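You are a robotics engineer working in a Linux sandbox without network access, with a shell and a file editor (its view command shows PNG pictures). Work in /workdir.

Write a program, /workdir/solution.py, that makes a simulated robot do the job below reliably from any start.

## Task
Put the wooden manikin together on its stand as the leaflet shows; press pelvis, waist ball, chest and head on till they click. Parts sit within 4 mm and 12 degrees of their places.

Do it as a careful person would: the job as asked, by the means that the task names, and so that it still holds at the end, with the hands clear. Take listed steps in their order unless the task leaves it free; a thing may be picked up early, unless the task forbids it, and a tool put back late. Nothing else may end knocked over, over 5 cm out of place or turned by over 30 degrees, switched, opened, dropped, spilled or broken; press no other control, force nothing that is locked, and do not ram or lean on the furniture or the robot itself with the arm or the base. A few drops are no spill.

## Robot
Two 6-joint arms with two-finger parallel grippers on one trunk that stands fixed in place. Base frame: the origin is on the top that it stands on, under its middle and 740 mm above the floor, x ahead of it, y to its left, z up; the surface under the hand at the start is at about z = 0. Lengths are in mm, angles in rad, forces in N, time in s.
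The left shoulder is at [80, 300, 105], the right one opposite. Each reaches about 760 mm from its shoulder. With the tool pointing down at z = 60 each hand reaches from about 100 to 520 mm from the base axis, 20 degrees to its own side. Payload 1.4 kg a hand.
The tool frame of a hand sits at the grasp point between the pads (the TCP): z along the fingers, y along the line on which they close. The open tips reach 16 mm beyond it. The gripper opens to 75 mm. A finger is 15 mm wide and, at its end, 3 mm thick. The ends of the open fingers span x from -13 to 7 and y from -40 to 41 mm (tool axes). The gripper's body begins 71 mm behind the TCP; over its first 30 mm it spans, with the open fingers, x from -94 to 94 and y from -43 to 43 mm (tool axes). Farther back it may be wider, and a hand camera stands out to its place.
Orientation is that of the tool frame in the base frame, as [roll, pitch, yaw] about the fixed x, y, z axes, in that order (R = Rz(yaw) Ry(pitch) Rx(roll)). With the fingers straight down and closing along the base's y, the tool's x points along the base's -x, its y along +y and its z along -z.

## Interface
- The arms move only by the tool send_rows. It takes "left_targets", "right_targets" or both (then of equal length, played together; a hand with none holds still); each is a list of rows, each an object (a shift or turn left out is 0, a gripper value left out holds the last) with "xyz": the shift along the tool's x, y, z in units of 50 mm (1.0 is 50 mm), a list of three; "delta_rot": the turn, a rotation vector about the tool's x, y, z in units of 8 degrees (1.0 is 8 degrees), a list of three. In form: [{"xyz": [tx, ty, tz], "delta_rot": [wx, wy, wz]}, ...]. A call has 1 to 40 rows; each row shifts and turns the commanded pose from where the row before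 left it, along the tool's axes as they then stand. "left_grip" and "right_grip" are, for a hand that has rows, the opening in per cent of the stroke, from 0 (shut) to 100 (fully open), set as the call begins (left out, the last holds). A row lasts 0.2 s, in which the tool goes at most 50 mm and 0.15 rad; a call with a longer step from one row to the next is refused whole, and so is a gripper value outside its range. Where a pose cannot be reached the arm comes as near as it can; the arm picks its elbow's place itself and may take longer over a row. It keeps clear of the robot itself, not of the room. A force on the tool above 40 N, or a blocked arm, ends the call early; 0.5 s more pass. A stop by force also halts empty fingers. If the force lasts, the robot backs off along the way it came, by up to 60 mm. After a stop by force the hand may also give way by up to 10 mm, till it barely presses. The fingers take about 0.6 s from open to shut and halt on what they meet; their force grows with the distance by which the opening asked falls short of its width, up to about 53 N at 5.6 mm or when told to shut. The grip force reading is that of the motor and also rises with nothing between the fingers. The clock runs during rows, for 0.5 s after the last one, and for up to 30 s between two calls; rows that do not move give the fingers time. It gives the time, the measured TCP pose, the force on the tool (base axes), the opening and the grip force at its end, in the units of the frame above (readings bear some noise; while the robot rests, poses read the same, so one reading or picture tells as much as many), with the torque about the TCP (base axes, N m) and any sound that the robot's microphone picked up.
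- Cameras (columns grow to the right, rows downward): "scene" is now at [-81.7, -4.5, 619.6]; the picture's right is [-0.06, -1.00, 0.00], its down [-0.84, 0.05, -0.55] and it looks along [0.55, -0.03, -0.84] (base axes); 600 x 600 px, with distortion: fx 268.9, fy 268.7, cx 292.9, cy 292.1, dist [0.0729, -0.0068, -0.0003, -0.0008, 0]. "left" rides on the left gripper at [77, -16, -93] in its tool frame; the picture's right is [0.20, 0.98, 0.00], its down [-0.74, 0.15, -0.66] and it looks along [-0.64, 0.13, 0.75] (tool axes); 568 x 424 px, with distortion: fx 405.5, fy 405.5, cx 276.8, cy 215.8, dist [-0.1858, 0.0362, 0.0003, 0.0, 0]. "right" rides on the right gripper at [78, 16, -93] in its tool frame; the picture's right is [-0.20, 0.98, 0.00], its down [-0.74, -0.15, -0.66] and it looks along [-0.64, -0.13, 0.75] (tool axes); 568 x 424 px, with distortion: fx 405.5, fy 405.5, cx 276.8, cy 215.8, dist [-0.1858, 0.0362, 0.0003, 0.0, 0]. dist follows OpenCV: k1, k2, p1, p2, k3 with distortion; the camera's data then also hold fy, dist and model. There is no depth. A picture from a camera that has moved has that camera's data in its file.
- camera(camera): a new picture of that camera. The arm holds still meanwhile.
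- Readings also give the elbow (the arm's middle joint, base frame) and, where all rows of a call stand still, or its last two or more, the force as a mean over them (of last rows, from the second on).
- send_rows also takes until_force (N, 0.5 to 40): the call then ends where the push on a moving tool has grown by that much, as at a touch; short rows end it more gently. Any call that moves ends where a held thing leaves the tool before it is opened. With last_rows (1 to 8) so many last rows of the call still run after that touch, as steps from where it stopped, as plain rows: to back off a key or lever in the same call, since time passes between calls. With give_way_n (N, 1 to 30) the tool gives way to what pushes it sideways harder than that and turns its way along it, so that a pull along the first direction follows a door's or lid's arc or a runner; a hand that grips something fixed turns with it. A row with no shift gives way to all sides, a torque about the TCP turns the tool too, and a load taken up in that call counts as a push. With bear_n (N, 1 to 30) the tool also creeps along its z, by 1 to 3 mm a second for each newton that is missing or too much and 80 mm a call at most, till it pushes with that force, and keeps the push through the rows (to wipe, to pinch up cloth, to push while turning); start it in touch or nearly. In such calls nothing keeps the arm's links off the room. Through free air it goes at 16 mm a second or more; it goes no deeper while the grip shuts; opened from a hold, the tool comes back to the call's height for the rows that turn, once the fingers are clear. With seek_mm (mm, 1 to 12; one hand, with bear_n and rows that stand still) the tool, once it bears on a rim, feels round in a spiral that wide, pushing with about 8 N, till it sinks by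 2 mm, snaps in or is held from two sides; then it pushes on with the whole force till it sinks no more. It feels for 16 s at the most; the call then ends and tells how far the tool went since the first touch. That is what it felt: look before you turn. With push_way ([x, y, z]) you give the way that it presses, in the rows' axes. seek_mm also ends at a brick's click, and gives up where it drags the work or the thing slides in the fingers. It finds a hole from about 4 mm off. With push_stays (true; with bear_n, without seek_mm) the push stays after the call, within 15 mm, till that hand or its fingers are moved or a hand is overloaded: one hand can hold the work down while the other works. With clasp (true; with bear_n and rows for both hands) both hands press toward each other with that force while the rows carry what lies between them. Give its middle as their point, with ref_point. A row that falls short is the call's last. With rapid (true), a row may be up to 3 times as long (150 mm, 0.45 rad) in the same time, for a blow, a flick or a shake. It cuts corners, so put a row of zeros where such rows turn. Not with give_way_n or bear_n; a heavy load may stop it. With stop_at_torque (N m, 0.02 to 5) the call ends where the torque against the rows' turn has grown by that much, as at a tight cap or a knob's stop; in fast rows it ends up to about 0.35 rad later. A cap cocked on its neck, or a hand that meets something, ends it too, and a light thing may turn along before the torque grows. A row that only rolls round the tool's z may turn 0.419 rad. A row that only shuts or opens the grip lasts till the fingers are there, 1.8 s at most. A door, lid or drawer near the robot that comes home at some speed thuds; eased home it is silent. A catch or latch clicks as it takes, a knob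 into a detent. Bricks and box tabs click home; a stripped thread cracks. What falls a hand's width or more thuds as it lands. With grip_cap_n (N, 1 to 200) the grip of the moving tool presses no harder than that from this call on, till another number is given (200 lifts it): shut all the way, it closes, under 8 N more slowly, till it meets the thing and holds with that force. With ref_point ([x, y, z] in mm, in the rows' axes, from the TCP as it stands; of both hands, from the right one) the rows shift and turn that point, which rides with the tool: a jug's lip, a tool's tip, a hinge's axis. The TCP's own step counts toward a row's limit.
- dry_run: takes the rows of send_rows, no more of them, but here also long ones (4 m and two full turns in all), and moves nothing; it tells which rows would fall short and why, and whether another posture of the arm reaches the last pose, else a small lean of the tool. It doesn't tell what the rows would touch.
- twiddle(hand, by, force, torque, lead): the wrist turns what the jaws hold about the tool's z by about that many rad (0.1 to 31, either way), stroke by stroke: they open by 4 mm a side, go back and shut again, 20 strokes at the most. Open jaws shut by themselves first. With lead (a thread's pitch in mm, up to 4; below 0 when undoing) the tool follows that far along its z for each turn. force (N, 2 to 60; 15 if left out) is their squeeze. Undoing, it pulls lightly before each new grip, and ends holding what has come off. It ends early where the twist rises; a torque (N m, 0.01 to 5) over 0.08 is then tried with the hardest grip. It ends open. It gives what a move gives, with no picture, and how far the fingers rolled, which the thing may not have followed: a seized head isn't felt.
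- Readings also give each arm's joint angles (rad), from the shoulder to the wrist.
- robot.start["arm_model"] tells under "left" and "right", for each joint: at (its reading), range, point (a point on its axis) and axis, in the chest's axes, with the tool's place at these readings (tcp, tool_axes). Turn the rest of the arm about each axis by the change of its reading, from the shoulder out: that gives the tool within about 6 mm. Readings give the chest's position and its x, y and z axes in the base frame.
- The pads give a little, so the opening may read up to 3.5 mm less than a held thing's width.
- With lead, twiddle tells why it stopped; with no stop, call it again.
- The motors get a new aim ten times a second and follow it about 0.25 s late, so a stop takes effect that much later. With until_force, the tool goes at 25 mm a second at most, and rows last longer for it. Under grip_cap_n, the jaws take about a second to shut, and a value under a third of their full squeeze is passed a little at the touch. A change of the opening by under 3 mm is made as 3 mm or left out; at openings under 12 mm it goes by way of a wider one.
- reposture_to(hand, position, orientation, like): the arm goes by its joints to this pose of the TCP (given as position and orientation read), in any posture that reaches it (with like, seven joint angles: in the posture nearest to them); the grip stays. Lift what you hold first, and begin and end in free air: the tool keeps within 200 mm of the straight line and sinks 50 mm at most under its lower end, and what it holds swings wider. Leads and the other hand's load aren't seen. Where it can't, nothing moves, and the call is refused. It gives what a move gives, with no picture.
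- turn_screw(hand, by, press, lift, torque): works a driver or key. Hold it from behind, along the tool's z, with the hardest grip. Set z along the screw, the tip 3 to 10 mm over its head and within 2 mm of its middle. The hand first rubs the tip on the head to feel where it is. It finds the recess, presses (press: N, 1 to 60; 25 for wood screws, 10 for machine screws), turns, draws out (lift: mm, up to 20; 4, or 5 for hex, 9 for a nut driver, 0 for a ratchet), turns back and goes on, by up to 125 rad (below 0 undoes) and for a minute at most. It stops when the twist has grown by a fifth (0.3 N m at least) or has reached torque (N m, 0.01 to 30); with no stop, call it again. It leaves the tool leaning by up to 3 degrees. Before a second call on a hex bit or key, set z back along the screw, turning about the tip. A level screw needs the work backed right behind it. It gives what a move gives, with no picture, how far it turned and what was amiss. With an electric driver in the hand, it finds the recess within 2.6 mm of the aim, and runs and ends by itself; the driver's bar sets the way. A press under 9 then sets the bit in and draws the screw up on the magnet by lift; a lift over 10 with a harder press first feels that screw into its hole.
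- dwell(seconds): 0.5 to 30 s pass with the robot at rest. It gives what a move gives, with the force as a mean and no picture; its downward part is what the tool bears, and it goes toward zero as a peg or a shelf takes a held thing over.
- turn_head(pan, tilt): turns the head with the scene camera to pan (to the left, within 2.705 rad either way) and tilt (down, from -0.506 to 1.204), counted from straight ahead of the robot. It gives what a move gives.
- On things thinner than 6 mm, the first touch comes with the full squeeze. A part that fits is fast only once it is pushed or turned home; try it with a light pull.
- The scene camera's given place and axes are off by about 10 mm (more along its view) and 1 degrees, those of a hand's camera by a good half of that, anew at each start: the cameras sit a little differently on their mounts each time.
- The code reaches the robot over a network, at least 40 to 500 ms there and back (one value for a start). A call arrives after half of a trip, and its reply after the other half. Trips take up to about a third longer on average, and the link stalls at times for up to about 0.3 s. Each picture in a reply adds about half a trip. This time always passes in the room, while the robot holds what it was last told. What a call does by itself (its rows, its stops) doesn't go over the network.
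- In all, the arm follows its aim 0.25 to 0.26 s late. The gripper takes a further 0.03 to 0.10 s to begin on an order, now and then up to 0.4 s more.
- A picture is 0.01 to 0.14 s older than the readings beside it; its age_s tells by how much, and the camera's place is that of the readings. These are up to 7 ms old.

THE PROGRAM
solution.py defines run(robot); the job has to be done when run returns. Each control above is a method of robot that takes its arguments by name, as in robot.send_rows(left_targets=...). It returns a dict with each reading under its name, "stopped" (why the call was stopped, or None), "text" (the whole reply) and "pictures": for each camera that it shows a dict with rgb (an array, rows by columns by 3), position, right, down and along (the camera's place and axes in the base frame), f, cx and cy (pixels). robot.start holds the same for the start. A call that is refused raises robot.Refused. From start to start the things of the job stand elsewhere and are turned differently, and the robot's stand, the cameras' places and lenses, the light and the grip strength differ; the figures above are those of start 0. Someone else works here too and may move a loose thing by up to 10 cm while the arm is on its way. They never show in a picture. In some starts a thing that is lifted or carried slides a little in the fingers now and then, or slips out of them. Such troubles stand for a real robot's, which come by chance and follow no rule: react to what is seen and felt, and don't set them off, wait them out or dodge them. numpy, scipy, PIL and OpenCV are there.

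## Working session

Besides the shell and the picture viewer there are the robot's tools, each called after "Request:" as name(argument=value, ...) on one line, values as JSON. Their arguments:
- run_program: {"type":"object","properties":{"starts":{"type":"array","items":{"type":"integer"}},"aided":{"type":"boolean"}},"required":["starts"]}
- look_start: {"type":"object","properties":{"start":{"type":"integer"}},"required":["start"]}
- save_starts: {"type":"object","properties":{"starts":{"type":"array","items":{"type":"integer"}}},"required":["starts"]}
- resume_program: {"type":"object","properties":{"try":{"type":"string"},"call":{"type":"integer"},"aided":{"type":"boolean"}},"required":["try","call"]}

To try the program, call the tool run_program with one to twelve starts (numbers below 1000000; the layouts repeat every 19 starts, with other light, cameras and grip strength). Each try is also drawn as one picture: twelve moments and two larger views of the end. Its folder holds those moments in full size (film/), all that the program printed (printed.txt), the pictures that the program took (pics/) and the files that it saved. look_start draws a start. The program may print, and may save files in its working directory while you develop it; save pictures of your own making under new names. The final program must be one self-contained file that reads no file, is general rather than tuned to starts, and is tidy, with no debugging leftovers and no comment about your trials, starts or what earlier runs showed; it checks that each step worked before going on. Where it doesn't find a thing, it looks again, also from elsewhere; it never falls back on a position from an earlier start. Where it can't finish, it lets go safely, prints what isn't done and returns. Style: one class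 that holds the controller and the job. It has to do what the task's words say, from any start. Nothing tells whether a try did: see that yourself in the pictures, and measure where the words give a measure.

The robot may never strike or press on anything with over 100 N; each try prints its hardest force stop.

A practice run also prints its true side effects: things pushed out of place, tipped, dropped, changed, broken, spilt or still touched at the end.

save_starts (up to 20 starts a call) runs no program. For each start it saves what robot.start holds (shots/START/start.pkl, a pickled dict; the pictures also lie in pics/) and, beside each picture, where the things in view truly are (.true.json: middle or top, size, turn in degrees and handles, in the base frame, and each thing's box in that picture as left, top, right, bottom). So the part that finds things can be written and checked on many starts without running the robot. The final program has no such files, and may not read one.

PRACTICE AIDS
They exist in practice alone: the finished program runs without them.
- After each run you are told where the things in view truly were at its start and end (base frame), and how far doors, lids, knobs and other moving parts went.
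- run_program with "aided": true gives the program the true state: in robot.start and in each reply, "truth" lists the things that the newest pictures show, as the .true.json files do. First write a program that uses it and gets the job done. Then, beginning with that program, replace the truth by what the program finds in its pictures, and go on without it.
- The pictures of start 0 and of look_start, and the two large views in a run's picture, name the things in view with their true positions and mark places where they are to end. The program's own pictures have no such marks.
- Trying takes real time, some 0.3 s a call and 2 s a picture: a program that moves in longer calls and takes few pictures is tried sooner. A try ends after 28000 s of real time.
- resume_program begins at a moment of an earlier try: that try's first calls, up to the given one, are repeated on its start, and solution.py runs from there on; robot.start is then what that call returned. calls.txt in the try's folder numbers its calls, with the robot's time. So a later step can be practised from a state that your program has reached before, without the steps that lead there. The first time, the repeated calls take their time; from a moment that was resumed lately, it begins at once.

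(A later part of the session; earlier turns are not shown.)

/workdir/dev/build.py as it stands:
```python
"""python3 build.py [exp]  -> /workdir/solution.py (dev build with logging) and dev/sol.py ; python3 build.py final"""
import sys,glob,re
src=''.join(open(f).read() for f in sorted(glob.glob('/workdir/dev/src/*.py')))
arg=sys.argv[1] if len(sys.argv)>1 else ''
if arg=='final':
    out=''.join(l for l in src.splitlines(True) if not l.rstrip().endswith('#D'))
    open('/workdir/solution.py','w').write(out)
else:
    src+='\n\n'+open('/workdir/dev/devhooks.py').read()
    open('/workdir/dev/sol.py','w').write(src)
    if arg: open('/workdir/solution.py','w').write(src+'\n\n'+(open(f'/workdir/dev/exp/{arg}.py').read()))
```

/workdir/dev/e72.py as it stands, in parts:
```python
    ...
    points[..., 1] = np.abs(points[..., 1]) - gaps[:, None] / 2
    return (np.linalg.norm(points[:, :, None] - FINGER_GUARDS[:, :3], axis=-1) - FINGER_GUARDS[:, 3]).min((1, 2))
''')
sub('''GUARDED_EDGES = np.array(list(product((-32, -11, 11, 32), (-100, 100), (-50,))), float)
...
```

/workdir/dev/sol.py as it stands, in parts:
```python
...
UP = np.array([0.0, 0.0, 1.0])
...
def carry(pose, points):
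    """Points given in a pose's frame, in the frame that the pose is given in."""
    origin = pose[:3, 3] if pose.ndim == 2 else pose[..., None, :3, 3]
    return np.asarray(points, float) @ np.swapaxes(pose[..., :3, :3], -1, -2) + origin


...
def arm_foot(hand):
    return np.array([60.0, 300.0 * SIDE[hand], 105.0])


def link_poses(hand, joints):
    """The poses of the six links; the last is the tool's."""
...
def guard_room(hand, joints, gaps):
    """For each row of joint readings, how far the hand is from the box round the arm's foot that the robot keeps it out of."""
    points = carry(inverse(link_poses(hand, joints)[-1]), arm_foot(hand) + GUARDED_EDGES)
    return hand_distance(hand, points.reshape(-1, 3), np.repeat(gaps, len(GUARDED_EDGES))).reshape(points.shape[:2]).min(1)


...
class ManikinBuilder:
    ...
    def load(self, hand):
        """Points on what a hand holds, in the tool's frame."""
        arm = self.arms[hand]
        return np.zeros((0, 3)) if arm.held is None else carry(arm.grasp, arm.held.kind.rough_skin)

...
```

```bash
cd /workdir/dev; cp -r src /workdir/tmp/src_bak11; python3 - <<'E'
s=open('e72.py').read().replace(".min((1, 2))\n''')",".min((1, 2))\n''','')"); open('e72.py','w').write(s)
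E
python3 e72.py && python3 build.py main && cat > t73.py <<'E'
from t30 import *
np.set_printoptions(precision=1,suppress=True,linewidth=220)
EDGE,FREE=pickle.load(open('/workdir/tmp/guard2.pkl','rb'))
g=lambda S:np.array([guard_room(h,q[None],np.array([w]))[0] for h,q,w,_ in S])
print(len(EDGE),len(FREE))
print(g(EDGE),np.sort(g(FREE))[:30])
for (h,q,w,n),r in zip(EDGE,g(EDGE)):
    T=link_poses(h,q)[-1]; print(h,np.degrees(q).round(),round(w),n,round(r,1),carry(T,UP*16)-arm_foot(h),T[:3,2].round(2)*10,T[:3,0].round(2)*10)
E
./r t73.py; sed -n 60,155p src/25_kinds.py
```

```text
516 1720
[ -4.7  -3.2  -6.2  -6.5  -6.   -2.8  -6.5  -6.   -4.6  -5.4  -6.8  -6.   -6.6  -6.6  -5.6  -4.3  -6.5  -5.9  -0.7   0.4  -6.4  -5.7  -4.8  -2.7  -5.2  -3.8  -6.5  -3.6  -5.6  -5.3  24.   -9.6  36.1  -7.5  81.4  93.3
 -30.   -3.9 101.8 -10.1  57.7  -4.6 142.5  -6.1   9.2 130.4  58.5   1.6  94.1  21.5  85.6  56.5   8.4  33.8  58.2  29.3 112.8  37.2 111.1 143.8  12.3 122.6 116.7 -16.9  -6.2 124.1  93.5  10.8  -4.7 101.8  -6.4  49.
 -11.9 146.2  -7.8  -7.5 122.5   5.8  52.1 104.9  41.6  54.3  11.3  22.9  27.5 112.2 120.   49.4  49.2  97.4  35.1  -1.2  80.3  40.2  -0.3  26.1 110.4 113.9  29.7  99.7 -18.5  51.7  99.4 104.    9.5  28.1 -10.    0.4
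  19.1 105.6 155.6 188.4  -4.1 252.8 218.2  72.3  69.9 191.6  69.  155.7 169.9 179.3 109.7  77.9 146.   23.5   3.5  29.   67.  108.6  -0.1  35.7  33.8  42.7 137.4  15.3   5.   19.7  -9.  100.6  26.5   6.1  82.    2.3
  -3.6  -8.8 112.4  64.5  70.1  19.8  -4.4  -1.1   1.5   0.4  -3.2  28.4  56.5  94.7  27.1  11.4  13.2  75.8  42.7  -7.3  21.7 386.1 386.1  21.1  18.5  20.2  14.3  19.2  21.3  18.5   9.8  14.5   5.   10.1   0.5   5.4
  -2.3  32.   60.8  94.8  18.2  31.9  34.   75.9  41.6   2.1  42.3 382.  382.   -7.9  -6.4  -3.5  -4.   20.2  53.2  95.1  32.4  -1.2  13.2  76.1  42.8 -18.4  19.  383.1 383.1  18.8  20.   -0.2  19.   -4.7  -6.2  -8.
   8.7  -4.7  -5.6  -3.1  19.   20.6  -6.9  20.2  -2.1  20.3  17.5  -5.4  -5.1  -5.7  -8.1   8.1  -4.9  -6.3  -3.8  18.7  19.2  -1.6  15.2  -6.   -7.7  18.9  19.    7.6  -3.9  14.7  -7.7  -6.2  -7.6  -9.6  22.1  17.5
  13.8  17.5  -5.9  15.9  -5.6  -5.    7.    9.6  17.2  -5.8  -3.7   1.8   7.9  -5.8   4.5  -5.6  16.6   0.6  -4.9  -0.9  12.8   5.7  -5.8   8.8  -5.7  -5.   -5.5   7.5  -5.4  -4.8  -5.3  -6.3  -6.   -4.6  -6.   -7.5
  23.8  -3.2  20.7   5.1  -6.6  -4.9   2.   21.1  -6.2  -7.1  15.1  -4.4  -5.2   5.5   0.1  -3.4  11.4  -7.5  -7.7  -6.4   7.4  -4.2  -5.4   0.2  17.2  -6.3  13.1  -6.1  22.4  -0.   -8.2  -3.8  -6.3  -4.4  20.6  22.8
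  -5.6  22.   -6.8  -6.7  -6.9  -4.6  -5.4   1.6  19.8  -6.7   7.   -5.   16.5  -6.3   5.5  12.2  -6.6   6.6  21.5  18.7  15.6  -5.8  11.5  -5.7   6.5  -5.8   1.4  -7.3  -6.6  -6.9  25.4   4.1  22.   20.8  -6.8  -5.4
  20.1  -8.   62.1  26.4  -6.   -4.9   5.   25.1   1.5   1.1  -7.6  -4.8  -7.5  -7.2  -2.7  -6.3   1.2   1.3  -7.   -7.8  23.7   1.6  -5.3  -6.3  -5.1  20.   -5.6  -6.8  -6.7  -6.2  18.4  27.1   2.5  27.3   8.2  -6.7
  23.6  -5.6  19.9  -5.5  20.3  31.4  33.1  23.1  23.1  45.2  28.9  -5.8  23.8  23.8  27.3  27.5  25.5  -3.8  -3.5  -4.7  -6.1  -6.2  -6.5  27.6  -5.4  46.3  27.1  -5.9  -4.3  -0.1  14.4  52.8  21.2  -5.2  25.7  -7.5
   7.9   1.7   5.8   0.3  26.   -5.8  14.    3.5   7.4  30.5  26.1  -7.4  -6.5   0.4   7.9  20.5  -5.9  24.9  -6.1  26.9  -7.7  27.   -2.   40.2  -6.   13.7  29.7  35.7  26.9  -8.7  24.3   0.8   0.4  20.   -6.5  23.3
  -7.   48.6  -9.1  93.1  -6.1  48.5  48.6  27.   47.5  -6.4  -6.7  12.8  84.   82.1   4.8  -8.3   1.1  17.9  -6.2  20.9  -6.   -5.1  -5.9  80.9  -5.9   9.4  82.2  28.4  28.6  29.   28.2  70.2 101.1  27.7  33.3  35.7
  38.8  41.   31.1  35.   32.9  41.7  -6.   28.   89.9  88.5  75.8  36.1] [-14.8 -12.2 -10.9  -8.1  -8.   -8.   -7.3  -7.3  -7.1  -7.1  -6.7  -6.7  -6.6  -6.2  -4.9  -3.3  -1.8  -1.3  -1.3  -0.5   0.2   0.3   0.3   0.5   0.6   0.6   0.6   0.7   1.    1. ]
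right [ 80. -10. 130.  78.  85. -80.] 46 0 -4.7 [ 48.7 119.8 -54.7] [-1.5 -2.9 -9.5] [ 9.3 -3.7 -0.3]
right [ 53. -10. 130.  78.  95.  75.] 46 0 -3.2 [ 53.4 115.2 -54.3] [-1.3 -3.  -9.4] [-9.3  3.7  0. ]
right [ 31.  -8. 136.  72.  85.  54.] 46 0 -6.2 [ 60.9  97.5 -69.7] [-3.3 -1.  -9.4] [-8.7  4.1  2.6]
right [ 23.   2. 136.  71.  80.  42.] 46 0 -6.5 [ 59.   90.1 -78.7] [-5.  -0.3 -8.6] [-8.1  3.7  4.6]
right [ 73. -11. 132.  77.  80. -86.] 46 0 -6.0 [ 50.6 118.7 -63.1] [-2.5 -2.4 -9.4] [ 9.1 -4.  -1.4]
right [ 86.  -9. 131.  76.  89. -74.] 46 0 -2.8 [ 47.6 124.6 -57.9] [-0.3 -3.1 -9.5] [ 9.5 -3.2  0.7]
right [ 46.  -8. 132.  76.  92.  70.] 46 0 -6.5 [ 55.2 109.3 -61.6] [-2.2 -2.7 -9.4] [-9.1  4.   0.9]
right [ 31.  -9. 136.  72.  86.  54.] 46 0 -6.0 [ 61.1  95.5 -71.9] [-3.2 -1.1 -9.4] [-8.8  4.1  2.6]
right [ 44. -14. 133.  76.  91.  66.] 46 0 -4.6 [ 56.4 108.2 -52.8] [-1.8 -1.9 -9.7] [-9.2  3.8  0.9]
right [ 89. -15. 132.  77.  88. -75.] 46 0 -5.4 [ 39.9 124.2 -49.5] [-0.3 -2.3 -9.7] [ 9.6 -2.8  0.3]
right [ 32.  -9. 135.  73.  85.  54.] 46 0 -6.8 [ 60.3  97.8 -65.8] [-3.3 -1.  -9.4] [-8.7  4.1  2.7]
right [ 74. -18. 133.  77.  81. -85.] 46 0 -6.0 [ 48.  118.5 -51.7] [-2.1 -1.6 -9.6] [ 9.1 -3.8 -1.4]
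right [ 32.  -9. 135.  73.  85.  54.] 46 0 -6.6 [ 60.2  99.2 -65.7] [-3.3 -0.9 -9.4] [-8.7  4.1  2.7]
right [ 23.   2. 135.  72.  80.  42.] 46 0 -6.6 [ 59.   90.8 -77.4] [-5.  -0.3 -8.6] [-8.1  3.6  4.6]
right [ 67. -11. 129.  81. 101.  88.] 46 0 -5.6 [ 41.7 121.  -50.4] [ 0.5 -3.7 -9.3] [-9.4  3.  -1.6]
right [ 59. -11. 130.  79.  98.  81.] 46 0 -4.3 [ 49.6 117.1 -53. ] [-0.3 -3.4 -9.4] [-9.4  3.3 -0.9]
right [ 59. -16. 135.  76.  74. -96.] 46 0 -6.5 [ 58.  110.1 -67.5] [-3.7 -0.9 -9.2] [ 8.4 -4.7 -2.9]
right [ 23.   2. 136.  71.  80.  42.] 46 0 -5.9 [ 59.9  90.9 -78. ] [-5.  -0.2 -8.6] [-8.1  3.7  4.6]
left [ 78. -28. 150.  51. 100. -97.] 41 0 -0.7 [ 109.5 -152.3  -89.4] [ 2.  -0.8 -9.8] [9.8 1.  1.9]
left [ 77. -27. 150.  50. 100. -98.] 41 0 0.4 [ 110.  -153.7  -91.2] [ 1.9 -0.8 -9.8] [9.8 1.  1.8]
right [ 80. -10. 131.  79.  87. -75.] 41 0 -6.4 [ 52.1 109.1 -51.5] [-1.1 -3.2 -9.4] [ 9.1 -4.2  0.4]
right [ 73. -11. 133.  77.  84. -82.] 41 0 -5.7 [ 58.  106.2 -62.3] [-1.9 -2.9 -9.4] [ 8.9 -4.5 -0.5]
right [  52.   -9.  136.   77.   74. -102.] 41 0 -4.8 [ 63.1  92.2 -80.2] [-4.6 -1.4 -8.8] [ 7.9 -5.2 -3.3]
right [ 76.  -8. 128.  80. 102.  85.] 41 0 -2.7 [ 27.5 129.6 -52. ] [ 1.3 -3.7 -9.2] [-9.8  0.8 -1.8]
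right [ 59. -11. 135.  77.  78. -95.] 41 0 -5.2 [ 63.1  95.3 -73.6] [-3.6 -1.9 -9.1] [ 8.4 -5.  -2.3]
right [ 89. -12. 133.  75.  91. -67.] 41 0 -3.8 [ 47.4 120.9 -54.9] [ 0.2 -2.6 -9.6] [ 9.1 -3.9  1.2]
right [ 34.  -5. 137.  72.  90.  63.] 41 0 -6.5 [ 59.3  86.  -82.5] [-3.3 -2.3 -9.1] [-8.5  5.   1.8]
right [ 54. -12. 131.  80.  99.  81.] 41 0 -3.6 [ 57.4 104.7 -53.2] [-0.6 -3.5 -9.4] [-9.1  4.1 -0.9]
right [ 60. -11. 135.  77.  78. -94.] 41 0 -5.6 [ 62.5  96.9 -72.6] [-3.5 -2.  -9.1] [ 8.4 -5.  -2.1]
right [  41.   -5.  137.   78.   70. -113.] 41 0 -5.3 [ 60.7  85.9 -88.2] [-5.9 -0.4 -8.1] [ 6.9 -5.5 -4.7]
right [-78.  11. 145.  58.  59. -54.] 75 1 24.0 [  74.7  -48.  -130.5] [ 4.   5.8 -7.1] [-8.3  5.6 -0.1]
right [ 52.   3. 141.  57.  95. -35.] 75 1 -9.6 [  93.6   53.1 -123.7] [-1.6 -3.4 -9.3] [-0.1 -9.4  3.4]
right [-22. -10. 135.  78.  73. -81.] 75 1 36.1 [ 96.7 -25.8 -70. ] [-2.3  4.2 -8.8] [-6.  -7.7 -2.1]
right [ 62. -33. 138.  74.  83. -73.] 75 1 -7.5 [ 74.   97.1 -42.7] [-1.   0.8 -9.9] [ 6.9 -7.1 -1.3]
right [-21. -39. 132.  69. 122.  12.] 75 1 81.4 [  94.4 -130.6   17.5] [ 0.6 -5.9 -8.1] [-7.6  4.9 -4.2]
right [  1. -14. 132.  63. 116.   3.] 75 1 93.3 [150.5 -76.1 -45.1] [-0.2 -4.3 -9. ] [-10.    0.3   0.1]
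right [108. -15. 135.  77. 105. -20.] 75 1 -30.0 [ 30.8  97.2 -37.4] [ 3.3 -1.9 -9.3] [ 5.9 -7.3  3.6]
right [ 78. -19. 148.  59. 131. -57.] 75 1 -3.9 [167.2  78.6 -42.5] [ 6.1 -2.4 -7.5] [ 5.2 -5.9  6.1]
right [ -8. -38. 149.  45.  45.   2.] 75 1 101.8 [164.9 107.4 -26.4] [ 3.8  6.6 -6.5] [-9.1  1.5 -3.9]
right [  6.  13. 139.  72. 121.  55.] 75 1 -10.1 [ 61.7 -58.6 -90.7] [-5.4 -5.8 -6.1] [-7.7  6.3  0.9]
right [ 17.  -8. 135.  62.  96. -15.] 75 1 57.7 [139.5  10.1 -81.1] [-1.1 -1.4 -9.8] [-8.4 -5.2  1.7]
right [ 51. -19. 147.  62. 115. -60.] 75 1 -4.6 [151.4   9.1 -71. ] [ 2.3 -3.9 -8.9] [ 3.5 -8.2  4.5]
right [  4. -49. 137.  54. 112.   3.] 75 1 142.5 [183.9 -53.9  25.4] [ 6.  -3.4 -7.3] [-7.7 -0.1 -6.3]
right [ 35. -13. 141.  67.  85. -39.] 75 1 -6.1 [ 80.4  41.2 -85.9] [-2.7 -0.8 -9.6] [-2.8 -9.5  1.6]
right [-64. -28. 137.  74.  77.  31.] 75 1 9.2 [ 98.3 -58.6 -35.6] [ 1.8  1.5 -9.7] [0.7 9.8 1.6]
right [  1. -27. 140.  48. 120.  -0.] 75 1 130.4 [185.8 -88.6 -36.3] [ 2.9 -5.  -8.1] [-9.5 -0.3 -3.2]
right [ 36. -58. 143.  64. 104. -42.] 75 1 58.5 [150.   18.7  -4.9] [ 5.5  1.  -8.3] [-2.  -9.5 -2.4]
right [-78. -10. 152.  63.  44.  12.] 75 1 1.6 [146.  -22.  -51.9] [ 6.4  4.4 -6.3] [-0.4  8.4  5.4]
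right [ 41. -41. 135.  60. 107.   9.] 75 1 94.1 [156.1  75.    0.4] [ 5.2  0.6 -8.5] [-7.5 -4.6 -4.8]
right [-18.  -8. 140.  70.  88. -37.] 75 1 21.5 [ 66.9 -41.6 -82.3] [-3.5  1.6 -9.2] [-9.  -3.4  2.8]
right [  4. -13. 134.  63. 102. -10.] 75 1 85.6 [145.5 -35.5 -63.2] [-0.4 -2.1 -9.8] [-9.7 -2.4  0.9]
right [ -3. -75. 152.  56.  96.  37.] 75 1 56.5 [154.8   0.6 -22.2] [ 7.2 -1.4 -6.8] [-4.7  6.2 -6.2]
right [-60. -63. 149.  58. 108.  61.] 75 1 8.4 [  62.7 -150.5  -25.4] [ 0.1 -6.4 -7.7] [ 6.1  6.1 -5.1]
right [ 82. -10. 133.  63. 115.  10.] 75 1 33.8 [ 89.1 130.4 -60.9] [ 4.  -1.6 -9. ] [-3.  -9.5  0.4]
right [  8. -63. 145.  62.  79. -55.] 75 1 58.2 [151.1  20.9  -7.8] [ 5.6  2.7 -7.8] [-2.5 -8.5 -4.7]
right [ 57. -58. 144.  67.  87. -85.] 75 1 29.3 [109.  108.3 -15.3] [ 2.   4.1 -8.9] [ 8.1 -5.8 -0.9]
right [-16. -35. 142.  50.  37. -45.] 75 1 112.8 [198.4  75.4  -5.7] [ 4.3  7.1 -5.6] [-5.5 -2.8 -7.9]
right [ 13. -40. 138.  77.  77.  98.] 75 1 37.2 [108.  110.8 -11.9] [ 0.4  2.4 -9.7] [-0.9  9.7  2.4]
right [ 11. -48. 134.  62.  90.  -0.] 75 1 111.1 [158.2  30.5  12.5] [ 5.1  1.  -8.5] [-8.4 -1.6 -5.2]
right [-26. -37. 136.  63.  37. -18.] 75 1 143.8 [179.9  63.5  34.1] [ 5.2  6.3 -5.8] [-8.2  2.  -5.3]
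right [ 22.  -1. 134.  69.  64. -37.] 75 1 12.3 [ 80.2  93.5 -77.5] [-4.8  2.8 -8.3] [-5.7 -8.2  0.6]
right [-25. -45. 137.  52. 103.  -2.] 75 1 122.6 [ 158.3 -117.6   10.4] [ 4.4 -4.4 -7.9] [-7.5  3.  -5.9]
right [ -1. -35. 132.  64. 131.  11.] 75 1 116.7 [ 146.1 -116.3   25. ] [ 2.3 -6.6 -7.1] [-8.9  1.6 -4.3]
right [-88. -10. 144.  72.  51.  75.] 75 1 -16.9 [151.1 -93.4 -33.5] [ 6.1  3.6 -7. ] [ 7.5 -0.   6.6]
right [ 45.  -5. 139.  65.  85.  33.] 75 1 -6.2 [ 38.3  94.8 -91.1] [-3.  -1.7 -9.4] [-9.3 -1.6  3.3]
right [  9. -48. 138.  55.  59.  -9.] 75 1 124.1 [152.8 113.9  24.6] [ 4.2  5.9 -6.9] [-7.2 -2.5 -6.5]
right [ 43. -54. 133.  63.  95.  -2.] 75 1 93.5 [127.5  97.2  33.2] [ 5.1  3.6 -7.8] [-5.5 -5.6 -6.2]
right [ 66.  -9. 137.  63.  88.   5.] 75 1 10.8 [ 37.6 109.8 -85.5] [-1.2 -1.6 -9.8] [-4.8 -8.5  2. ]
right [ 64. -57. 155.  50.  93.  73.] 75 1 -4.7 [ 48.7 172.  -58.3] [ 2.8  4.5 -8.5] [-9.5  2.2 -2. ]
right [-84. -42. 137.  53.  63. -20.] 75 1 101.8 [  89.1 -177.8    4.1] [ 5.  -4.2 -7.6] [-3.7  6.8 -6.3]
right [ 48.   4. 132.  74.  87.  14.] 75 1 -6.4 [ 44.9  81.3 -71.2] [-3.7 -3.2 -8.7] [-7.5 -4.5  4.8]
right [ 88. -59. 155.  50. 124.  38.] 75 1 49.0 [ 86.9 148.2 -44.9] [ 5.8  4.5 -6.8] [-5.2 -4.3 -7.3]
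right [-58.  -5. 143.  66.  64.  59.] 75 1 -11.9 [146.7 -19.4 -72.6] [ 1.8  5.4 -8.2] [4.8 6.9 5.5]
right [-16. -49. 137.  51.  74. -13.] 75 1 146.2 [197.7 -15.8  19.8] [ 6.7  0.9 -7.4] [-7.4 -0.  -6.7]
right [-105.  -26.  139.   73.   59.  -78.] 75 1 -7.8 [  23.6 -126.3  -53.8] [ 5.2 -0.4 -8.5] [-7.5  4.7 -4.7]
right [-46. -22. 140.  65.  96. -68.] 75 1 -7.5 [  47.2 -137.4  -68. ] [-1.3 -0.3 -9.9] [-9.2 -3.6  1.3]
right [  7. -34. 143.  44.  82.   4.] 75 1 122.5 [195.5  51.3 -51.6] [ 4.3  1.8 -8.8] [-9.  -0.3 -4.4]
right [ -8.   4. 146.  68.  63.  72.] 75 1 5.8 [ 86.  109.4 -82.4] [-4.8  5.3 -7. ] [1.5 8.3 5.3]
right [-78. -37. 133.  66.  82. -15.] 75 1 52.1 [  43.7 -144.4  -10.1] [ 2.  -2.8 -9.4] [-4.3  8.4 -3.4]
right [-48. -61. 159.  33.  55. -40.] 75 1 104.9 [192.6 -95.4 -29. ] [ 8.4 -0.9 -5.4] [-5.4 -1.9 -8.2]
right [-14.   5. 139.  67.  47. -59.] 75 1 41.6 [115.2  71.3 -88.6] [-2.   7.5 -6.3] [-8.7 -4.3 -2.3]
right [ -8. -49. 140.  71.  78. -46.] 75 1 54.3 [117.7  -8.9 -27.8] [ 3.2  1.7 -9.3] [-7.1 -6.1 -3.6]
right [ 60. -43. 138.  73.  89. -61.] 75 1 11.3 [ 93.1  89.3 -24.2] [ 0.9  1.9 -9.8] [ 5.2 -8.5 -1.2]
right [-51. -60. 148.  61. 103.  84.] 75 1 22.9 [ 104.3 -124.8  -28.4] [ 1.4 -5.2 -8.4] [ 7.7  5.9 -2.4]
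right [ 43. -26. 143.  64. 105. -38.] 75 1 27.5 [131.   22.5 -63.5] [ 1.6 -2.  -9.6] [-1.6 -9.7  1.8]
right [ 51. -41. 139.  50. 121.  13.] 75 1 112.2 [182.5  91.7   3.5] [ 6.9  0.3 -7.3] [-6.3 -4.7 -6.2]
right [-63. -59. 138.  57.  59. -35.] 75 1 120.0 [ 139.6 -116.4   39.3] [ 7.3 -3.  -6.2] [-6.1  1.3 -7.8]
right [  1. -33. 140.  78.  56.  74.] 75 1 49.4 [ 98.5 138.6   8.2] [-0.8  5.6 -8.2] [-2.3  7.9  5.6]
right [-36. -15. 131.  68. 127.  10.] 75 1 49.2 [  50.1 -165.1  -18.6] [-4.  -4.6 -7.9] [-7.2  6.9 -0.3]
right [-45. -36. 136.  62.  52. -12.] 75 1 97.4 [178.1 -30.3   4.7] [ 6.1  2.6 -7.5] [-7.5  5.1 -4.3]
right [  9. -19. 145.  65. 131.  49.] 75 1 35.1 [108.8 -78.1 -71.1] [-0.4 -6.7 -7.4] [-8.2  4.4 -3.6]
right [ 72. -52. 138.  74.  90. -29.] 75 1 -1.2 [ 54.1  94.5 -12.3] [ 1.1  3.3 -9.4] [ 2.1 -9.3 -3.1]
right [-63. -47. 135.  59. 102.   6.] 75 1 80.3 [  45.9 -166.     9.3] [ 0.5 -5.6 -8.3] [-2.8  7.9 -5.5]
right [-60. -28. 133.  65.  97.   3.] 75 1 40.2 [  54.9 -137.5  -32.9] [-0.3 -2.  -9.8] [-4.5  8.8 -1.6]
right [ 67. -23. 142.  62.  89. -65.] 75 1 -0.3 [ 88.4 109.  -81.6] [ -0.2  -0.2 -10. ] [ 6.6 -7.5 -0. ]
right [-36. -18. 132.  70.  93.   1.] 75 1 26.1 [ 94.6 -79.7 -46.7] [ -0.9  -0.  -10. ] [-8.   5.9  0.7]
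right [-37. -35. 157.  17.  98. -26.] 75 1 110.4 [ 164.9 -181.4  -81.5] [ 4.2 -5.  -7.6] [-8.4  1.  -5.3]
right [-21. -47. 136.  59.  88. -22.] 75 1 113.9 [157.7 -69.7   2.8] [ 5.1 -1.5 -8.5] [-8.6 -0.8 -5. ]
right [ 34. -35. 142.  73. 111. -62.] 75 1 29.7 [137.6 -28.4 -30.4] [ 2.  -2.9 -9.4] [ 0.7 -9.5  3.1]
right [ 21. -30. 133.  62. 109.   1.] 75 1 99.7 [171.6   3.7 -17.5] [ 3.4 -2.1 -9.2] [-9.1 -3.4 -2.6]
right [-61.   2. 145.  66.  61.  45.] 75 1 -18.5 [134.3  -5.8 -75.6] [ 1.9  6.5 -7.3] [3.5 6.5 6.7]
right [ 28. -24. 134.  64.  89. -19.] 75 1 51.7 [135.1  61.1 -47.1] [  0.7   0.7 -10. ] [-6.7 -7.3 -1. ]
right [ 35. -39. 138.  49.  65. -16.] 75 1 99.4 [123.2 166.1  -8.3] [ 1.4  6.1 -7.8] [-4.8 -6.5 -5.9]
right [ -2. -26. 135.  59. 109.  -8.] 75 1 104.0 [161.2 -70.1 -36.4] [ 1.8 -3.3 -9.3] [-9.8 -1.  -1.5]
right [ -3.  -5. 140.  69.  75.  36.] 75 1 9.5 [ 84.8  68.  -77.2] [-3.7  2.7 -8.9] [-6.5  6.   4.6]
right [ -0. -36. 142.  70.  64. -67.] 75 1 28.1 [117.7  42.5 -50. ] [ 0.7  4.4 -9. ] [-3.7 -8.2 -4.3]
right [-12.  -5. 140.  73. 109. -70.] 75 1 -10.0 [  67.  -116.   -66.4] [-5.  -2.3 -8.4] [-3.4 -8.3  4.3]
right [ 23.  17. 142.  68. 118.  69.] 75 1 0.4 [  59.7  -27.2 -115.6] [-4.2 -6.8 -6. ] [-8.4  5.4 -0.3]
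right [ 75. -17. 134.  64. 105. -13.] 75 1 19.1 [ 92.2 119.3 -54. ] [ 2.4 -0.9 -9.7] [ -0.5 -10.    0.8]
right [-10. -32. 132.  66.  76. -13.] 75 1 105.6 [157.    8.8 -14.7] [ 2.8  2.  -9.4] [-9.5 -0.6 -3. ]
right [ 85. -31. 145.  16.  82. -18.] 75 1 155.6 [ 11.7 302.8 -11.4] [-0.8  7.7 -6.3] [ 2.5 -5.9 -7.6]
right [ 84.  -8. 119.  35. 105.  51.] 75 1 188.4 [ 52.5 351.3  -1.2] [ 3.2  5.  -8. ] [-7.9 -3.3 -5.2]
right [ 90.  -4. 133.  67.  97. -52.] 75 1 -4.1 [ 54.6 136.5 -76.8] [ 1.2 -2.6 -9.6] [ 7.8 -5.7  2.5]
right [102.   8. 103.  51. 165.  29.] 75 1 252.8 [104.  340.4  80.8] [ 9.3  2.7 -2.4] [ 0.2 -7.1 -7. ]
< truncated lines 131-455 >
... [ 27. -36. 149.  64. 101.  79.] 40 3 14.0 [101.1  59.8 -90.3] [ 1.3 -1.5 -9.8] [-6.1  7.7 -2. ]
right [  25.  -33.  150.   67.   72. -101.] 40 3 3.5 [ 98.2  62.7 -94.6] [-1.8  2.5 -9.5] [ 5.6 -7.7 -3.1]
right [  25.  -33.  148.   69.   72. -103.] 40 3 7.4 [ 98.9  61.  -89.5] [-1.8  2.5 -9.5] [ 5.7 -7.6 -3.1]
right [-31. -11. 152.  60.  67.  11.] 40 3 30.5 [  79.6   42.8 -100.9] [-0.8  5.  -8.6] [-6.7  6.1  4.2]
right [  3. -27. 149.  61.  87.  55.] 40 3 26.1 [ 98.5  51.5 -95.8] [ -0.6   0.5 -10. ] [-6.2  7.8  0.8]
right [ 72. -22. 148.  59. 100. -49.] 40 3 -7.4 [ 93.9  75.7 -94.8] [ 1.4 -1.5 -9.8] [ 5.  -8.4  2. ]
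right [ 45. -36. 150.  64.  82. -83.] 40 3 -6.5 [ 93.6  67.9 -92.5] [-0.8  1.1 -9.9] [ 6.1 -7.8 -1.4]
right [ 48. -34. 149.  68. 112. 100.] 40 3 0.4 [ 95.7  65.  -91.7] [ 2.3 -2.9 -9.3] [-5.7  7.3 -3.7]
right [ 37. -36. 150.  65. 107.  88.] 40 3 7.9 [ 99.6  62.1 -93.1] [ 1.8 -2.2 -9.6] [-5.9  7.5 -2.9]
right [ 18. -34. 149.  62.  96.  69.] 40 3 20.5 [103.1  56.4 -90.5] [ 0.8 -0.8 -9.9] [-6.2  7.8 -1.1]
right [ 61. -31. 149.  62.  93. -63.] 40 3 -5.9 [ 95.5  73.2 -89.9] [  0.5  -0.1 -10. ] [ 5.5 -8.3  0.3]
right [ 10. -31. 149.  61.  91.  61.] 40 3 24.9 [102.5  53.3 -92.4] [  0.2  -0.2 -10. ] [-6.2  7.8 -0.2]
right [ 54. -34. 150.  63.  88. -72.] 40 3 -6.1 [ 95.2  70.7 -90.6] [ -0.1   0.5 -10. ] [ 5.8 -8.1 -0.5]
right [-22.  -8. 149.  61.  74.  22.] 40 3 26.9 [  74.    42.  -103.5] [-2.4  3.9 -8.9] [-6.3  6.3  4.5]
right [ 82.  -8. 144.  58. 109. -29.] 40 3 -7.7 [ 93.   87.7 -95.6] [ 2.9 -2.7 -9.2] [ 3.4 -8.7  3.7]
right [-22.  -8. 149.  62.  74.  22.] 40 3 27.0 [  75.3   40.9 -100.9] [-2.4  3.9 -8.9] [-6.3  6.3  4.5]
right [ 35. -36. 150.  65.  77. -91.] 40 3 -2.0 [ 96.5  65.9 -94.4] [-1.2  1.9 -9.7] [ 5.8 -7.8 -2.2]
right [ 60.  -9. 137.  56. 107. -14.] 40 3 40.2 [130.7  97.9 -85.2] [ 2.2 -2.1 -9.5] [-2.9 -9.5  1.4]
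right [ 66. -27. 149.  60.  97. -55.] 40 3 -6.0 [ 95.8  75.1 -92.8] [ 1.  -0.7 -9.9] [ 5.2 -8.5  1.1]
right [ 27. -36. 150.  63. 101.  78.] 40 3 13.7 [101.3  59.2 -93.2] [ 1.3 -1.5 -9.8] [-6.1  7.7 -2. ]
right [-32. -11. 152.  60.  68.  10.] 40 3 29.7 [  76.5   42.8 -103.4] [-0.8  5.  -8.6] [-6.7  6.1  4.2]
right [-34. -37. 155.  56.  71.  21.] 40 3 35.7 [116.5   9.6 -95. ] [ 2.6  2.1 -9.4] [-5.9  8.1  0.1]
right [-22.  -7. 148.  62.  74.  32.] 40 3 26.9 [  82.6   45.2 -100.8] [-2.4  3.9 -8.9] [-4.8  7.5  4.6]
right [ 46. -36. 151.  64.  82. -82.] 40 3 -8.7 [ 93.1  68.2 -95.4] [-0.8  1.1 -9.9] [ 6.1 -7.8 -1.4]
right [ -8. -16. 150.  59.  80.  43.] 40 3 24.3 [  84.4   49.3 -107.4] [-2.   2.  -9.6] [-5.8  7.6  2.8]
right [ 47. -34. 150.  67. 112. 100.] 40 3 0.8 [ 96.4  63.9 -94.5] [ 2.3 -2.9 -9.3] [-5.7  7.3 -3.7]
right [  26.  -33.  150.   66.   72. -100.] 40 3 0.4 [ 97.1  64.  -98.3] [-1.8  2.5 -9.5] [ 5.6 -7.7 -3.1]
right [ 18. -34. 150.  62.  96.  69.] 40 3 20.0 [103.   56.1 -93.5] [ 0.8 -0.8 -9.9] [-6.2  7.8 -1.1]
right [ 60. -31. 150.  61.  93. -63.] 40 3 -6.5 [ 96.2  73.3 -92.3] [  0.5  -0.1 -10. ] [ 5.5 -8.4  0.3]
right [ 10. -31. 150.  61.  91.  61.] 40 3 23.3 [101.4  53.4 -95.9] [  0.1  -0.2 -10. ] [-6.2  7.8 -0.2]
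right [ 53. -34. 150.  62.  88. -72.] 40 3 -7.0 [ 95.8  70.9 -93. ] [ -0.1   0.5 -10. ] [ 5.8 -8.2 -0.5]
right [ 55. -20. 139.  55. 105. -19.] 40 3 48.6 [140.6  96.5 -66.4] [ 2.7 -0.5 -9.6] [-2.9 -9.6 -0.3]
right [ 71. -22. 149.  58. 100. -49.] 40 3 -9.1 [ 94.3  74.8 -98.6] [ 1.4 -1.5 -9.8] [ 5.  -8.4  2. ]
right [ 44. -29. 136.  52. 107.   1.] 40 3 93.1 [171.6  94.4 -34.7] [ 4.4  0.2 -9. ] [-6.8 -6.5 -3.4]
right [ 81.  -8. 144.  57. 109. -29.] 40 3 -6.1 [ 94.9  87.3 -97.5] [ 2.8 -2.7 -9.2] [ 3.3 -8.7  3.6]
right [ 55. -20. 139.  54. 105. -19.] 40 3 48.5 [141.6  95.8 -68.4] [ 2.7 -0.5 -9.6] [-2.9 -9.6 -0.3]
right [ 54. -20. 140.  54. 105. -19.] 40 3 48.6 [142.5  95.1 -70.3] [ 2.7 -0.6 -9.6] [-2.9 -9.6 -0.3]
right [-22.  -7. 149.  61.  74.  33.] 40 3 27.0 [  81.8   46.6 -103.3] [-2.4  3.9 -8.9] [-4.8  7.5  4.6]
right [ 56. -15. 138.  54. 106. -16.] 40 3 47.5 [140.4  96.2 -78.4] [ 2.5 -1.2 -9.6] [-3.1 -9.5  0.4]
right [ 36. -35. 151.  64.  77. -91.] 40 3 -6.4 [ 94.2  66.8 -99. ] [-1.3  1.8 -9.7] [ 5.9 -7.7 -2.3]
right [ 66. -27. 149.  59.  97. -55.] 40 3 -6.7 [ 96.7  74.9 -96.2] [ 1.  -0.7 -9.9] [ 5.1 -8.5  1.1]
right [ 27. -36. 151.  62. 101.  78.] 40 3 12.8 [100.6  58.3 -97.7] [ 1.3 -1.5 -9.8] [-6.1  7.7 -2. ]
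right [ 40. -34. 138.  53. 101. -17.] 40 3 84.0 [170.9  82.1 -31.1] [ 4.2  1.  -9. ] [-5.1 -8.  -3.2]
right [ 41. -34. 138.  53. 101. -16.] 40 3 82.1 [168.2  83.2 -30.5] [ 4.1  1.  -9.1] [-5.  -8.1 -3.1]
right [ 82. -18. 148.  68. 126.  83.] 40 3 4.8 [ 83.4  69.3 -93.3] [ 5.5 -3.4 -7.6] [-8.3 -2.  -5.2]
right [ 45. -36. 151.  62.  82. -81.] 40 3 -8.3 [ 95.1  69.  -97.7] [-0.7  1.2 -9.9] [ 5.9 -8.  -1.4]
right [ 46. -34. 151.  66. 112.  99.] 40 3 1.1 [ 96.8  62.1 -98.4] [ 2.3 -2.9 -9.3] [-5.7  7.3 -3.8]
right [ 18. -34. 151.  61.  96.  69.] 40 3 17.9 [101.2  55.8 -98.5] [ 0.7 -0.9 -9.9] [-6.2  7.8 -1.1]
right [ 60. -31. 150.  60.  93. -62.] 40 3 -6.2 [ 97.7  73.6 -95.2] [  0.5  -0.  -10. ] [ 5.3 -8.5  0.3]
right [ 10. -31. 151.  60.  91.  62.] 40 3 20.9 [  99.2   53.7 -100.8] [  0.1  -0.2 -10. ] [-6.2  7.9 -0.2]
right [ 53. -34. 151.  61.  88. -71.] 40 3 -6.0 [ 97.9  71.5 -95.3] [ -0.    0.6 -10. ] [ 5.5 -8.3 -0.5]
right [ 80. -19. 148.  59. 107. -37.] 40 3 -5.1 [ 94.2  84.2 -90.4] [ 2.6 -1.6 -9.5] [ 4.4 -8.6  2.7]
right [ 81. -19. 147.  59. 107. -37.] 40 3 -5.9 [ 92.7  84.5 -88.3] [ 2.6 -1.6 -9.5] [ 4.5 -8.5  2.7]
right [ 46. -29. 137.  53. 105. -10.] 40 3 80.9 [165.7  92.6 -38.9] [ 4.   0.4 -9.2] [-5.5 -7.9 -2.7]
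right [ 73. -25. 148.  60. 102. -39.] 40 3 -5.9 [ 90.9  75.5 -89.8] [ 1.8 -1.1 -9.8] [ 3.7 -9.1  1.7]
right [ 71. -27. 148.  67. 123.  82.] 40 3 9.4 [ 91.8  73.8 -88.3] [ 4.8 -2.8 -8.3] [-8.6  0.6 -5.1]
right [ 45. -29. 138.  52. 105. -10.] 40 3 82.2 [168.   91.5 -39.7] [ 4.   0.4 -9.1] [-5.5 -7.9 -2.8]
right [-27.  -8. 151.  59.  70.  21.] 40 3 28.4 [  78.1   46.3 -106. ] [-1.7  4.6 -8.7] [-5.8  6.7  4.6]
right [-26.  -8. 151.  60.  70.  22.] 40 3 28.6 [  80.1   45.5 -103.5] [-1.7  4.6 -8.7] [-5.8  6.7  4.6]
right [-26.  -8. 150.  60.  70.  22.] 40 3 29.0 [  82.    44.7 -101. ] [-1.7  4.6 -8.7] [-5.8  6.7  4.6]
right [-37.  -9. 153.  59.  64.   8.] 40 3 28.2 [  81.5   44.5 -101.4] [-0.2  5.6 -8.3] [-6.2  6.4  4.5]
right [ 51. -15. 136.  54. 109.   3.] 40 3 70.2 [152.2  96.9 -69.3] [ 3.  -1.4 -9.4] [-6.6 -7.4 -1. ]
right [ 41. -34. 136.  53. 106.  -0.] 40 3 101.1 [176.5  88.1 -19.2] [ 4.9  0.6 -8.7] [-6.8 -6.  -4.2]
right [-37.  -9. 154.  59.  64.   8.] 40 3 27.7 [  80.    45.5 -103.7] [-0.2  5.6 -8.3] [-6.2  6.4  4.5]
right [-13. -20. 149.  61.  78.  40.] 40 3 33.3 [ 97.2  45.7 -96. ] [-1.   2.4 -9.7] [-5.8  7.7  2.6]
right [ 58. -25. 142.  54. 104. -24.] 40 3 35.7 [132.4  93.2 -69.5] [ 2.8 -0.1 -9.6] [-1.6 -9.9 -0.3]
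right [ 57. -25. 141.  55. 104. -23.] 40 3 38.8 [134.1  93.8 -65.9] [ 2.8 -0.1 -9.6] [-1.8 -9.8 -0.5]
right [ 56. -25. 141.  55. 104. -23.] 40 3 41.0 [134.9  94.3 -62.8] [ 2.8 -0.  -9.6] [-2.  -9.8 -0.6]
right [-12. -20. 150.  60.  78.  40.] 40 3 31.1 [ 95.8  47.1 -99.1] [-1.1  2.4 -9.6] [-5.8  7.7  2.6]
right [-13. -21. 149.  60.  77.  36.] 40 3 35.0 [ 97.2  45.5 -96. ] [-0.8  2.5 -9.6] [-6.3  7.4  2.5]
right [-13. -21. 150.  59.  77.  36.] 40 3 32.9 [ 95.9  47.1 -99. ] [-0.9  2.6 -9.6] [-6.3  7.4  2.5]
right [ -5. -34. 149.  60.  84.  48.] 40 3 41.7 [116.1  42.4 -85.3] [ 1.   1.  -9.9] [-6.1  7.9  0.2]
right [ 73. -25. 149.  59. 102. -40.] 40 3 -6.0 [ 91.3  74.9 -92.7] [ 1.8 -1.1 -9.8] [ 3.7 -9.1  1.7]
right [ 58.   3. 134.  61. 106.  -6.] 40 3 28.0 [113.3  80.7 -96.2] [ 0.8 -4.  -9.2] [-4.1 -8.5  3.3]
right [ 41. -34. 138.  52. 103. -12.] 40 3 89.9 [173.6  84.6 -25.1] [ 4.5  0.9 -8.9] [-5.5 -7.5 -3.6]
right [ 42. -34. 137.  53. 103. -12.] 40 3 88.5 [171.2  85.8 -24.4] [ 4.5  0.9 -8.9] [-5.5 -7.6 -3.5]
right [-35. -20. 140.  53.  72.  -1.] 40 3 75.8 [163.9 -43.4 -72. ] [ 2.7  2.  -9.4] [-8.2  5.5 -1.2]
right [ 12. -40. 149.  60.  93.  58.] 40 3 36.1 [117.2  52.7 -79.7] [ 1.9 -0.1 -9.8] [-6.7  7.2 -1.4]
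    poses, widths, worth, fit = [np.zeros((0, 4, 4))], [], [], []
    for line in lines:
        local = carry(inverse(line.frame), points)
        beyond = np.abs(local[:, 1]) - line.width / 2
        local[(beyond > 0.3) & (beyond < 10), 1] = line.width / 2 + 2
        local = local[(beyond > 0.3) | (np.linalg.norm(local, axis=1) > 50)]
        clear = np.array([hand_distance("left", carry(inverse(tool), local), line.width + 1.4).min(initial=1) > 0.4
                          for tool in turns @ backs])
        for lean in (0, 0.3, -0.3) if line.width > THIN else (0,):
            taken = clear & (depths > 5) & (angles % 12 == 0) if lean else clear
            poses.append(line.frame @ turns[taken] @ make_pose(about(0, lean)) @ backs[taken])
            widths += [line.width + 4 * abs(lean)] * taken.sum()
            worth += list(line.worth + holds[taken] - 25 * abs(lean))
            fit += [line.worth > MAKESHIFT and not lean] * taken.sum()
    return Record(poses=np.concatenate(poses), widths=np.array(widths), worth=np.array(worth), fit=np.array(fit))


def make_kind(name, pieces, height, symmetry=1, rests=(), lines=(), tight=0.0):
    """A kind of thing. Its symmetry about z is 1, 2 or 0 for round; its rests are (axis, degrees) from upright.

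    A part that is pressed on till it clicks is tight on its peg over the last so many millimetres.
    """
    points = np.concatenate([piece.points for piece in pieces])
    low, high = points.min(0), points.max(0)
    fine, spins, core = skin(pieces, 4), symmetry or 30, None
    if rests:
        core = np.stack(np.meshgrid(*map(np.arange, low + 1, high, [4] * 3)), -1).reshape(-1, 3)
        core = core[distance_to(bundle(pieces, [0] * len(pieces)), core) < 0]
    return Record(name=name, pieces=pieces, height=height, symmetry=symmetry, tight=tight, points=points,
                  middle=(low + high) / 2, radius=np.linalg.norm(points - (low + high) / 2, axis=1).max(),
                  rests=[about(axis, np.radians(degrees)) for axis, degrees in rests],
                  spins=make_pose(about(2, np.arange(spins) * 2 * np.pi / spins)),
                  wooden=np.array([piece.stuff == "wood" for piece in pieces]),
                  core=core, skin=fine, rough_skin=skin(pieces, 9), grasps=make_grasps(skin(pieces, 2.5) if lines else fine, sum(lines, [])))


MAKESHIFT = -1.5                    # the worth of a grasp that will do to shift a part but not to fit it
THIN = 6.0                          # a grasp that is narrower than this is on a peg
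BOTH_WAYS, ALL_ROUND, ENDWISE = (0, 180), range(0, 360, 15), (90, -90)
FORE_AND_AFT = [way * heading for heading in range(50, 131, 8) for way in (1, -1)]
FOOT = make_kind(
    "foot", [sole(), ball(15.6, 7.7, 10.1, 20.1, "wood"), peg(20.1, 2.2), square(0, 3.3, (-0.1, -0.02), "hole")], 20.1,
    rests=[(0, 0), (0, 90), (0, -90), (1, 90), (1, -150)],
    lines=[*(across((x, 0, z), 18.6, 2.2 - 0.2 * z, BOTH_WAYS) for x, z in product((-21, -8, 5), (6, 9, 12))),
           *(across((-10.8, 0, z), 45.2, 1.4 - 0.2 * z, (90, -90)) for z in (6, 9, 12)),
           across((0, 0, 26), 4.4, 0.2, ALL_ROUND), across((0, 0, 29), 4.4, 0.0, ALL_ROUND),
           across((-23, 0, 5), 10.1, MAKESHIFT, slopes=ENDWISE), across((0, 0, 16), 15.4, MAKESHIFT, ALL_ROUND[::2])])
SHIN = make_kind(
    "shin", [wood(np.linspace(0, 47.5, 7), [6.4, 7.3, 8.45, 9.45, 10.35, 10.2, 8.7]),
             ball(52.6, 8.7, 47.5, 58.1, "wood"), peg(58.1), hole()], 58.1, 0,
    rests=[(1, 0), (1, 84)],
    lines=[across((0, 0, 35), 20.8), across((0, 0, 53), 17.4, -1.2), across((0, 0, 14), 18, MAKESHIFT)])
THIGH = make_kind(
    "thigh", [wood(np.linspace(0, 52, 7), [7.75, 9.5, 10.7, 11.9, 13.05, 13.0, 11.0]),
              ball(55.3, 10.4, 52, 62.1, "wood"), peg(62.1), hole()], 62.1, 0,
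    rests=[(1, 0), (1, 82)],
    lines=[across((0, 0, 39), 26.2), across((0, 0, 16), 22.6, MAKESHIFT), across((0, 0, 70), 4.6, MAKESHIFT)])
PELVIS = make_kind(
    "pelvis", [wood([0, 7.1, 12, 17.8, 25.6, 29.7], [17.8, 19.3, 19.05, 18.15, 15.1, 10.6],
                    [28.3, 31.2, 30.6, 29.4, 24.4, 16.5], power=2.7, corners=48),
               peg(29.7), hole(0, 2.2), hole(LEG_SPREAD, 3), hole(-LEG_SPREAD, 3)], 30.4, 2, tight=2.5,
    rests=[(1, 0), (1, 90), (1, 140)],
    lines=[across((0, 0, 9), 38.6, 0, [90]), across((0, 0, 13), 38.6, -0.4, [90]),
           across((0, 0, 9), 62.2, -0.7), across((0, 0, 13), 62.2, -1.1),
           across((0, 11, 14.85), 29.7, MAKESHIFT, slopes=ENDWISE), across((0, 0, 37.5), 4.6, MAKESHIFT, ALL_ROUND[:12:2])])
WAIST = make_kind(
    "waist ball", [ball(11.4, 15, 0, 22.2, "wood"), peg(22.2), hole()], 22.5, 0, tight=2.5,
    rests=[(1, 0), (1, 70), (1, 125)],
    lines=[across((0, 0, 11.4), 30), across((0, 0, 14.5), 30, -0.4),
           across((0, 0, 11.4), 30, MAKESHIFT, slopes=(25, -25)), across((0, 0, 30), 4.6, MAKESHIFT)])
CHEST = make_kind(
    "chest", [wood([0, 8.8, 17.6, 27, 36.3, 44.6, 51.9], [12, 15, 16.7, 18.5, 19.2, 19.4, 17.8],
                   [19.1, 23.5, 26.2, 29.1, 30.3, 31.3, 28.9], power=2.75, corners=48),
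              peg(51.9), hole(), *(square(y, 3.1, (51.9, 52), "hole") for y in (ARM_SPREAD, -ARM_SPREAD))], 52.2, 2, tight=2.5,
    rests=[(1, 0), (1, 85), (1, 145), (0, 75)],
    lines=[across((0, 0, 39), 38.8, 0, [90]), across((0, 0, 42), 62.6, -0.3),
           across((0, 13, 26), 51.9, MAKESHIFT, slopes=ENDWISE), across((9.5, 0, 26), 51.9, MAKESHIFT, slopes=ENDWISE),
           across((0, 0, 59.5), 4.6, MAKESHIFT - 1, ALL_ROUND[:12:2])])
HEAD = make_kind(
    "head", [wood([9.9, 15.6, 21.3, 27.8, 34.3, 40.4, 45, 48], [8.1, 11.6, 13.8, 15.4, 15.8, 14.6, 11.4, 6.4]),
             wood([0, 10.9], [7.6, 7.6], corners=24), hole()], 48, 0, tight=8.4,
    rests=[(1, 0), (1, 77), (1, 100)],
    lines=[across((0, 0, 32.5), 31.6), across((0, 0, 32.5), 32.4, MAKESHIFT, slopes=(18, -18)),
           across((0, 0, 3), 15.2, MAKESHIFT), across((0, 0, 24), 48, MAKESHIFT, slopes=ENDWISE)])
ARM = make_kind(
    "arm", arm_pieces(), 9, rests=[(1, 90), (1, -90)],
    lines=[across((0, 6, 3.5), 12.4, 0.2, (90, -90)), across((0, 0, 0), 18.6, -0.2, FORE_AND_AFT[4:-4], (0, 12, -12), LIMB),
           across((0, 0, 0), 18.6, -0.6, FORE_AND_AFT[4:-4], (24, -24), LIMB),
           across((0, 0, -21), 16.6, -0.6, [*FORE_AND_AFT, *BOTH_WAYS], frame=LIMB),
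           across((0, 0, -34), 15.8, -1.2, [*FORE_AND_AFT, *BOTH_WAYS], frame=LIMB),
           across((0, 0, -71), 13.6, MAKESHIFT, ALL_ROUND[::2], frame=LIMB)])
STAND = make_kind("stand", [loft([(0, 59.8), (13.9, 59.8), (17.8, 55.9)], "black", corners=72),
                            loft([(17.8, 1.85), (ROD_TOP, 1.85)], "steel", corners=12),
                            *(square(y, 2.8, (17.8, 25.8), "steel") for y in (LEG_SPREAD, -LEG_SPREAD))], 17.8, 2)
POST = make_kind("post", [square(0, 7.8, (0, 134), "wood")], 134)
LOOSE_KINDS = (FOOT, FOOT, SHIN, SHIN, THIGH, THIGH, PELVIS, WAIST, CHEST, HEAD)
```

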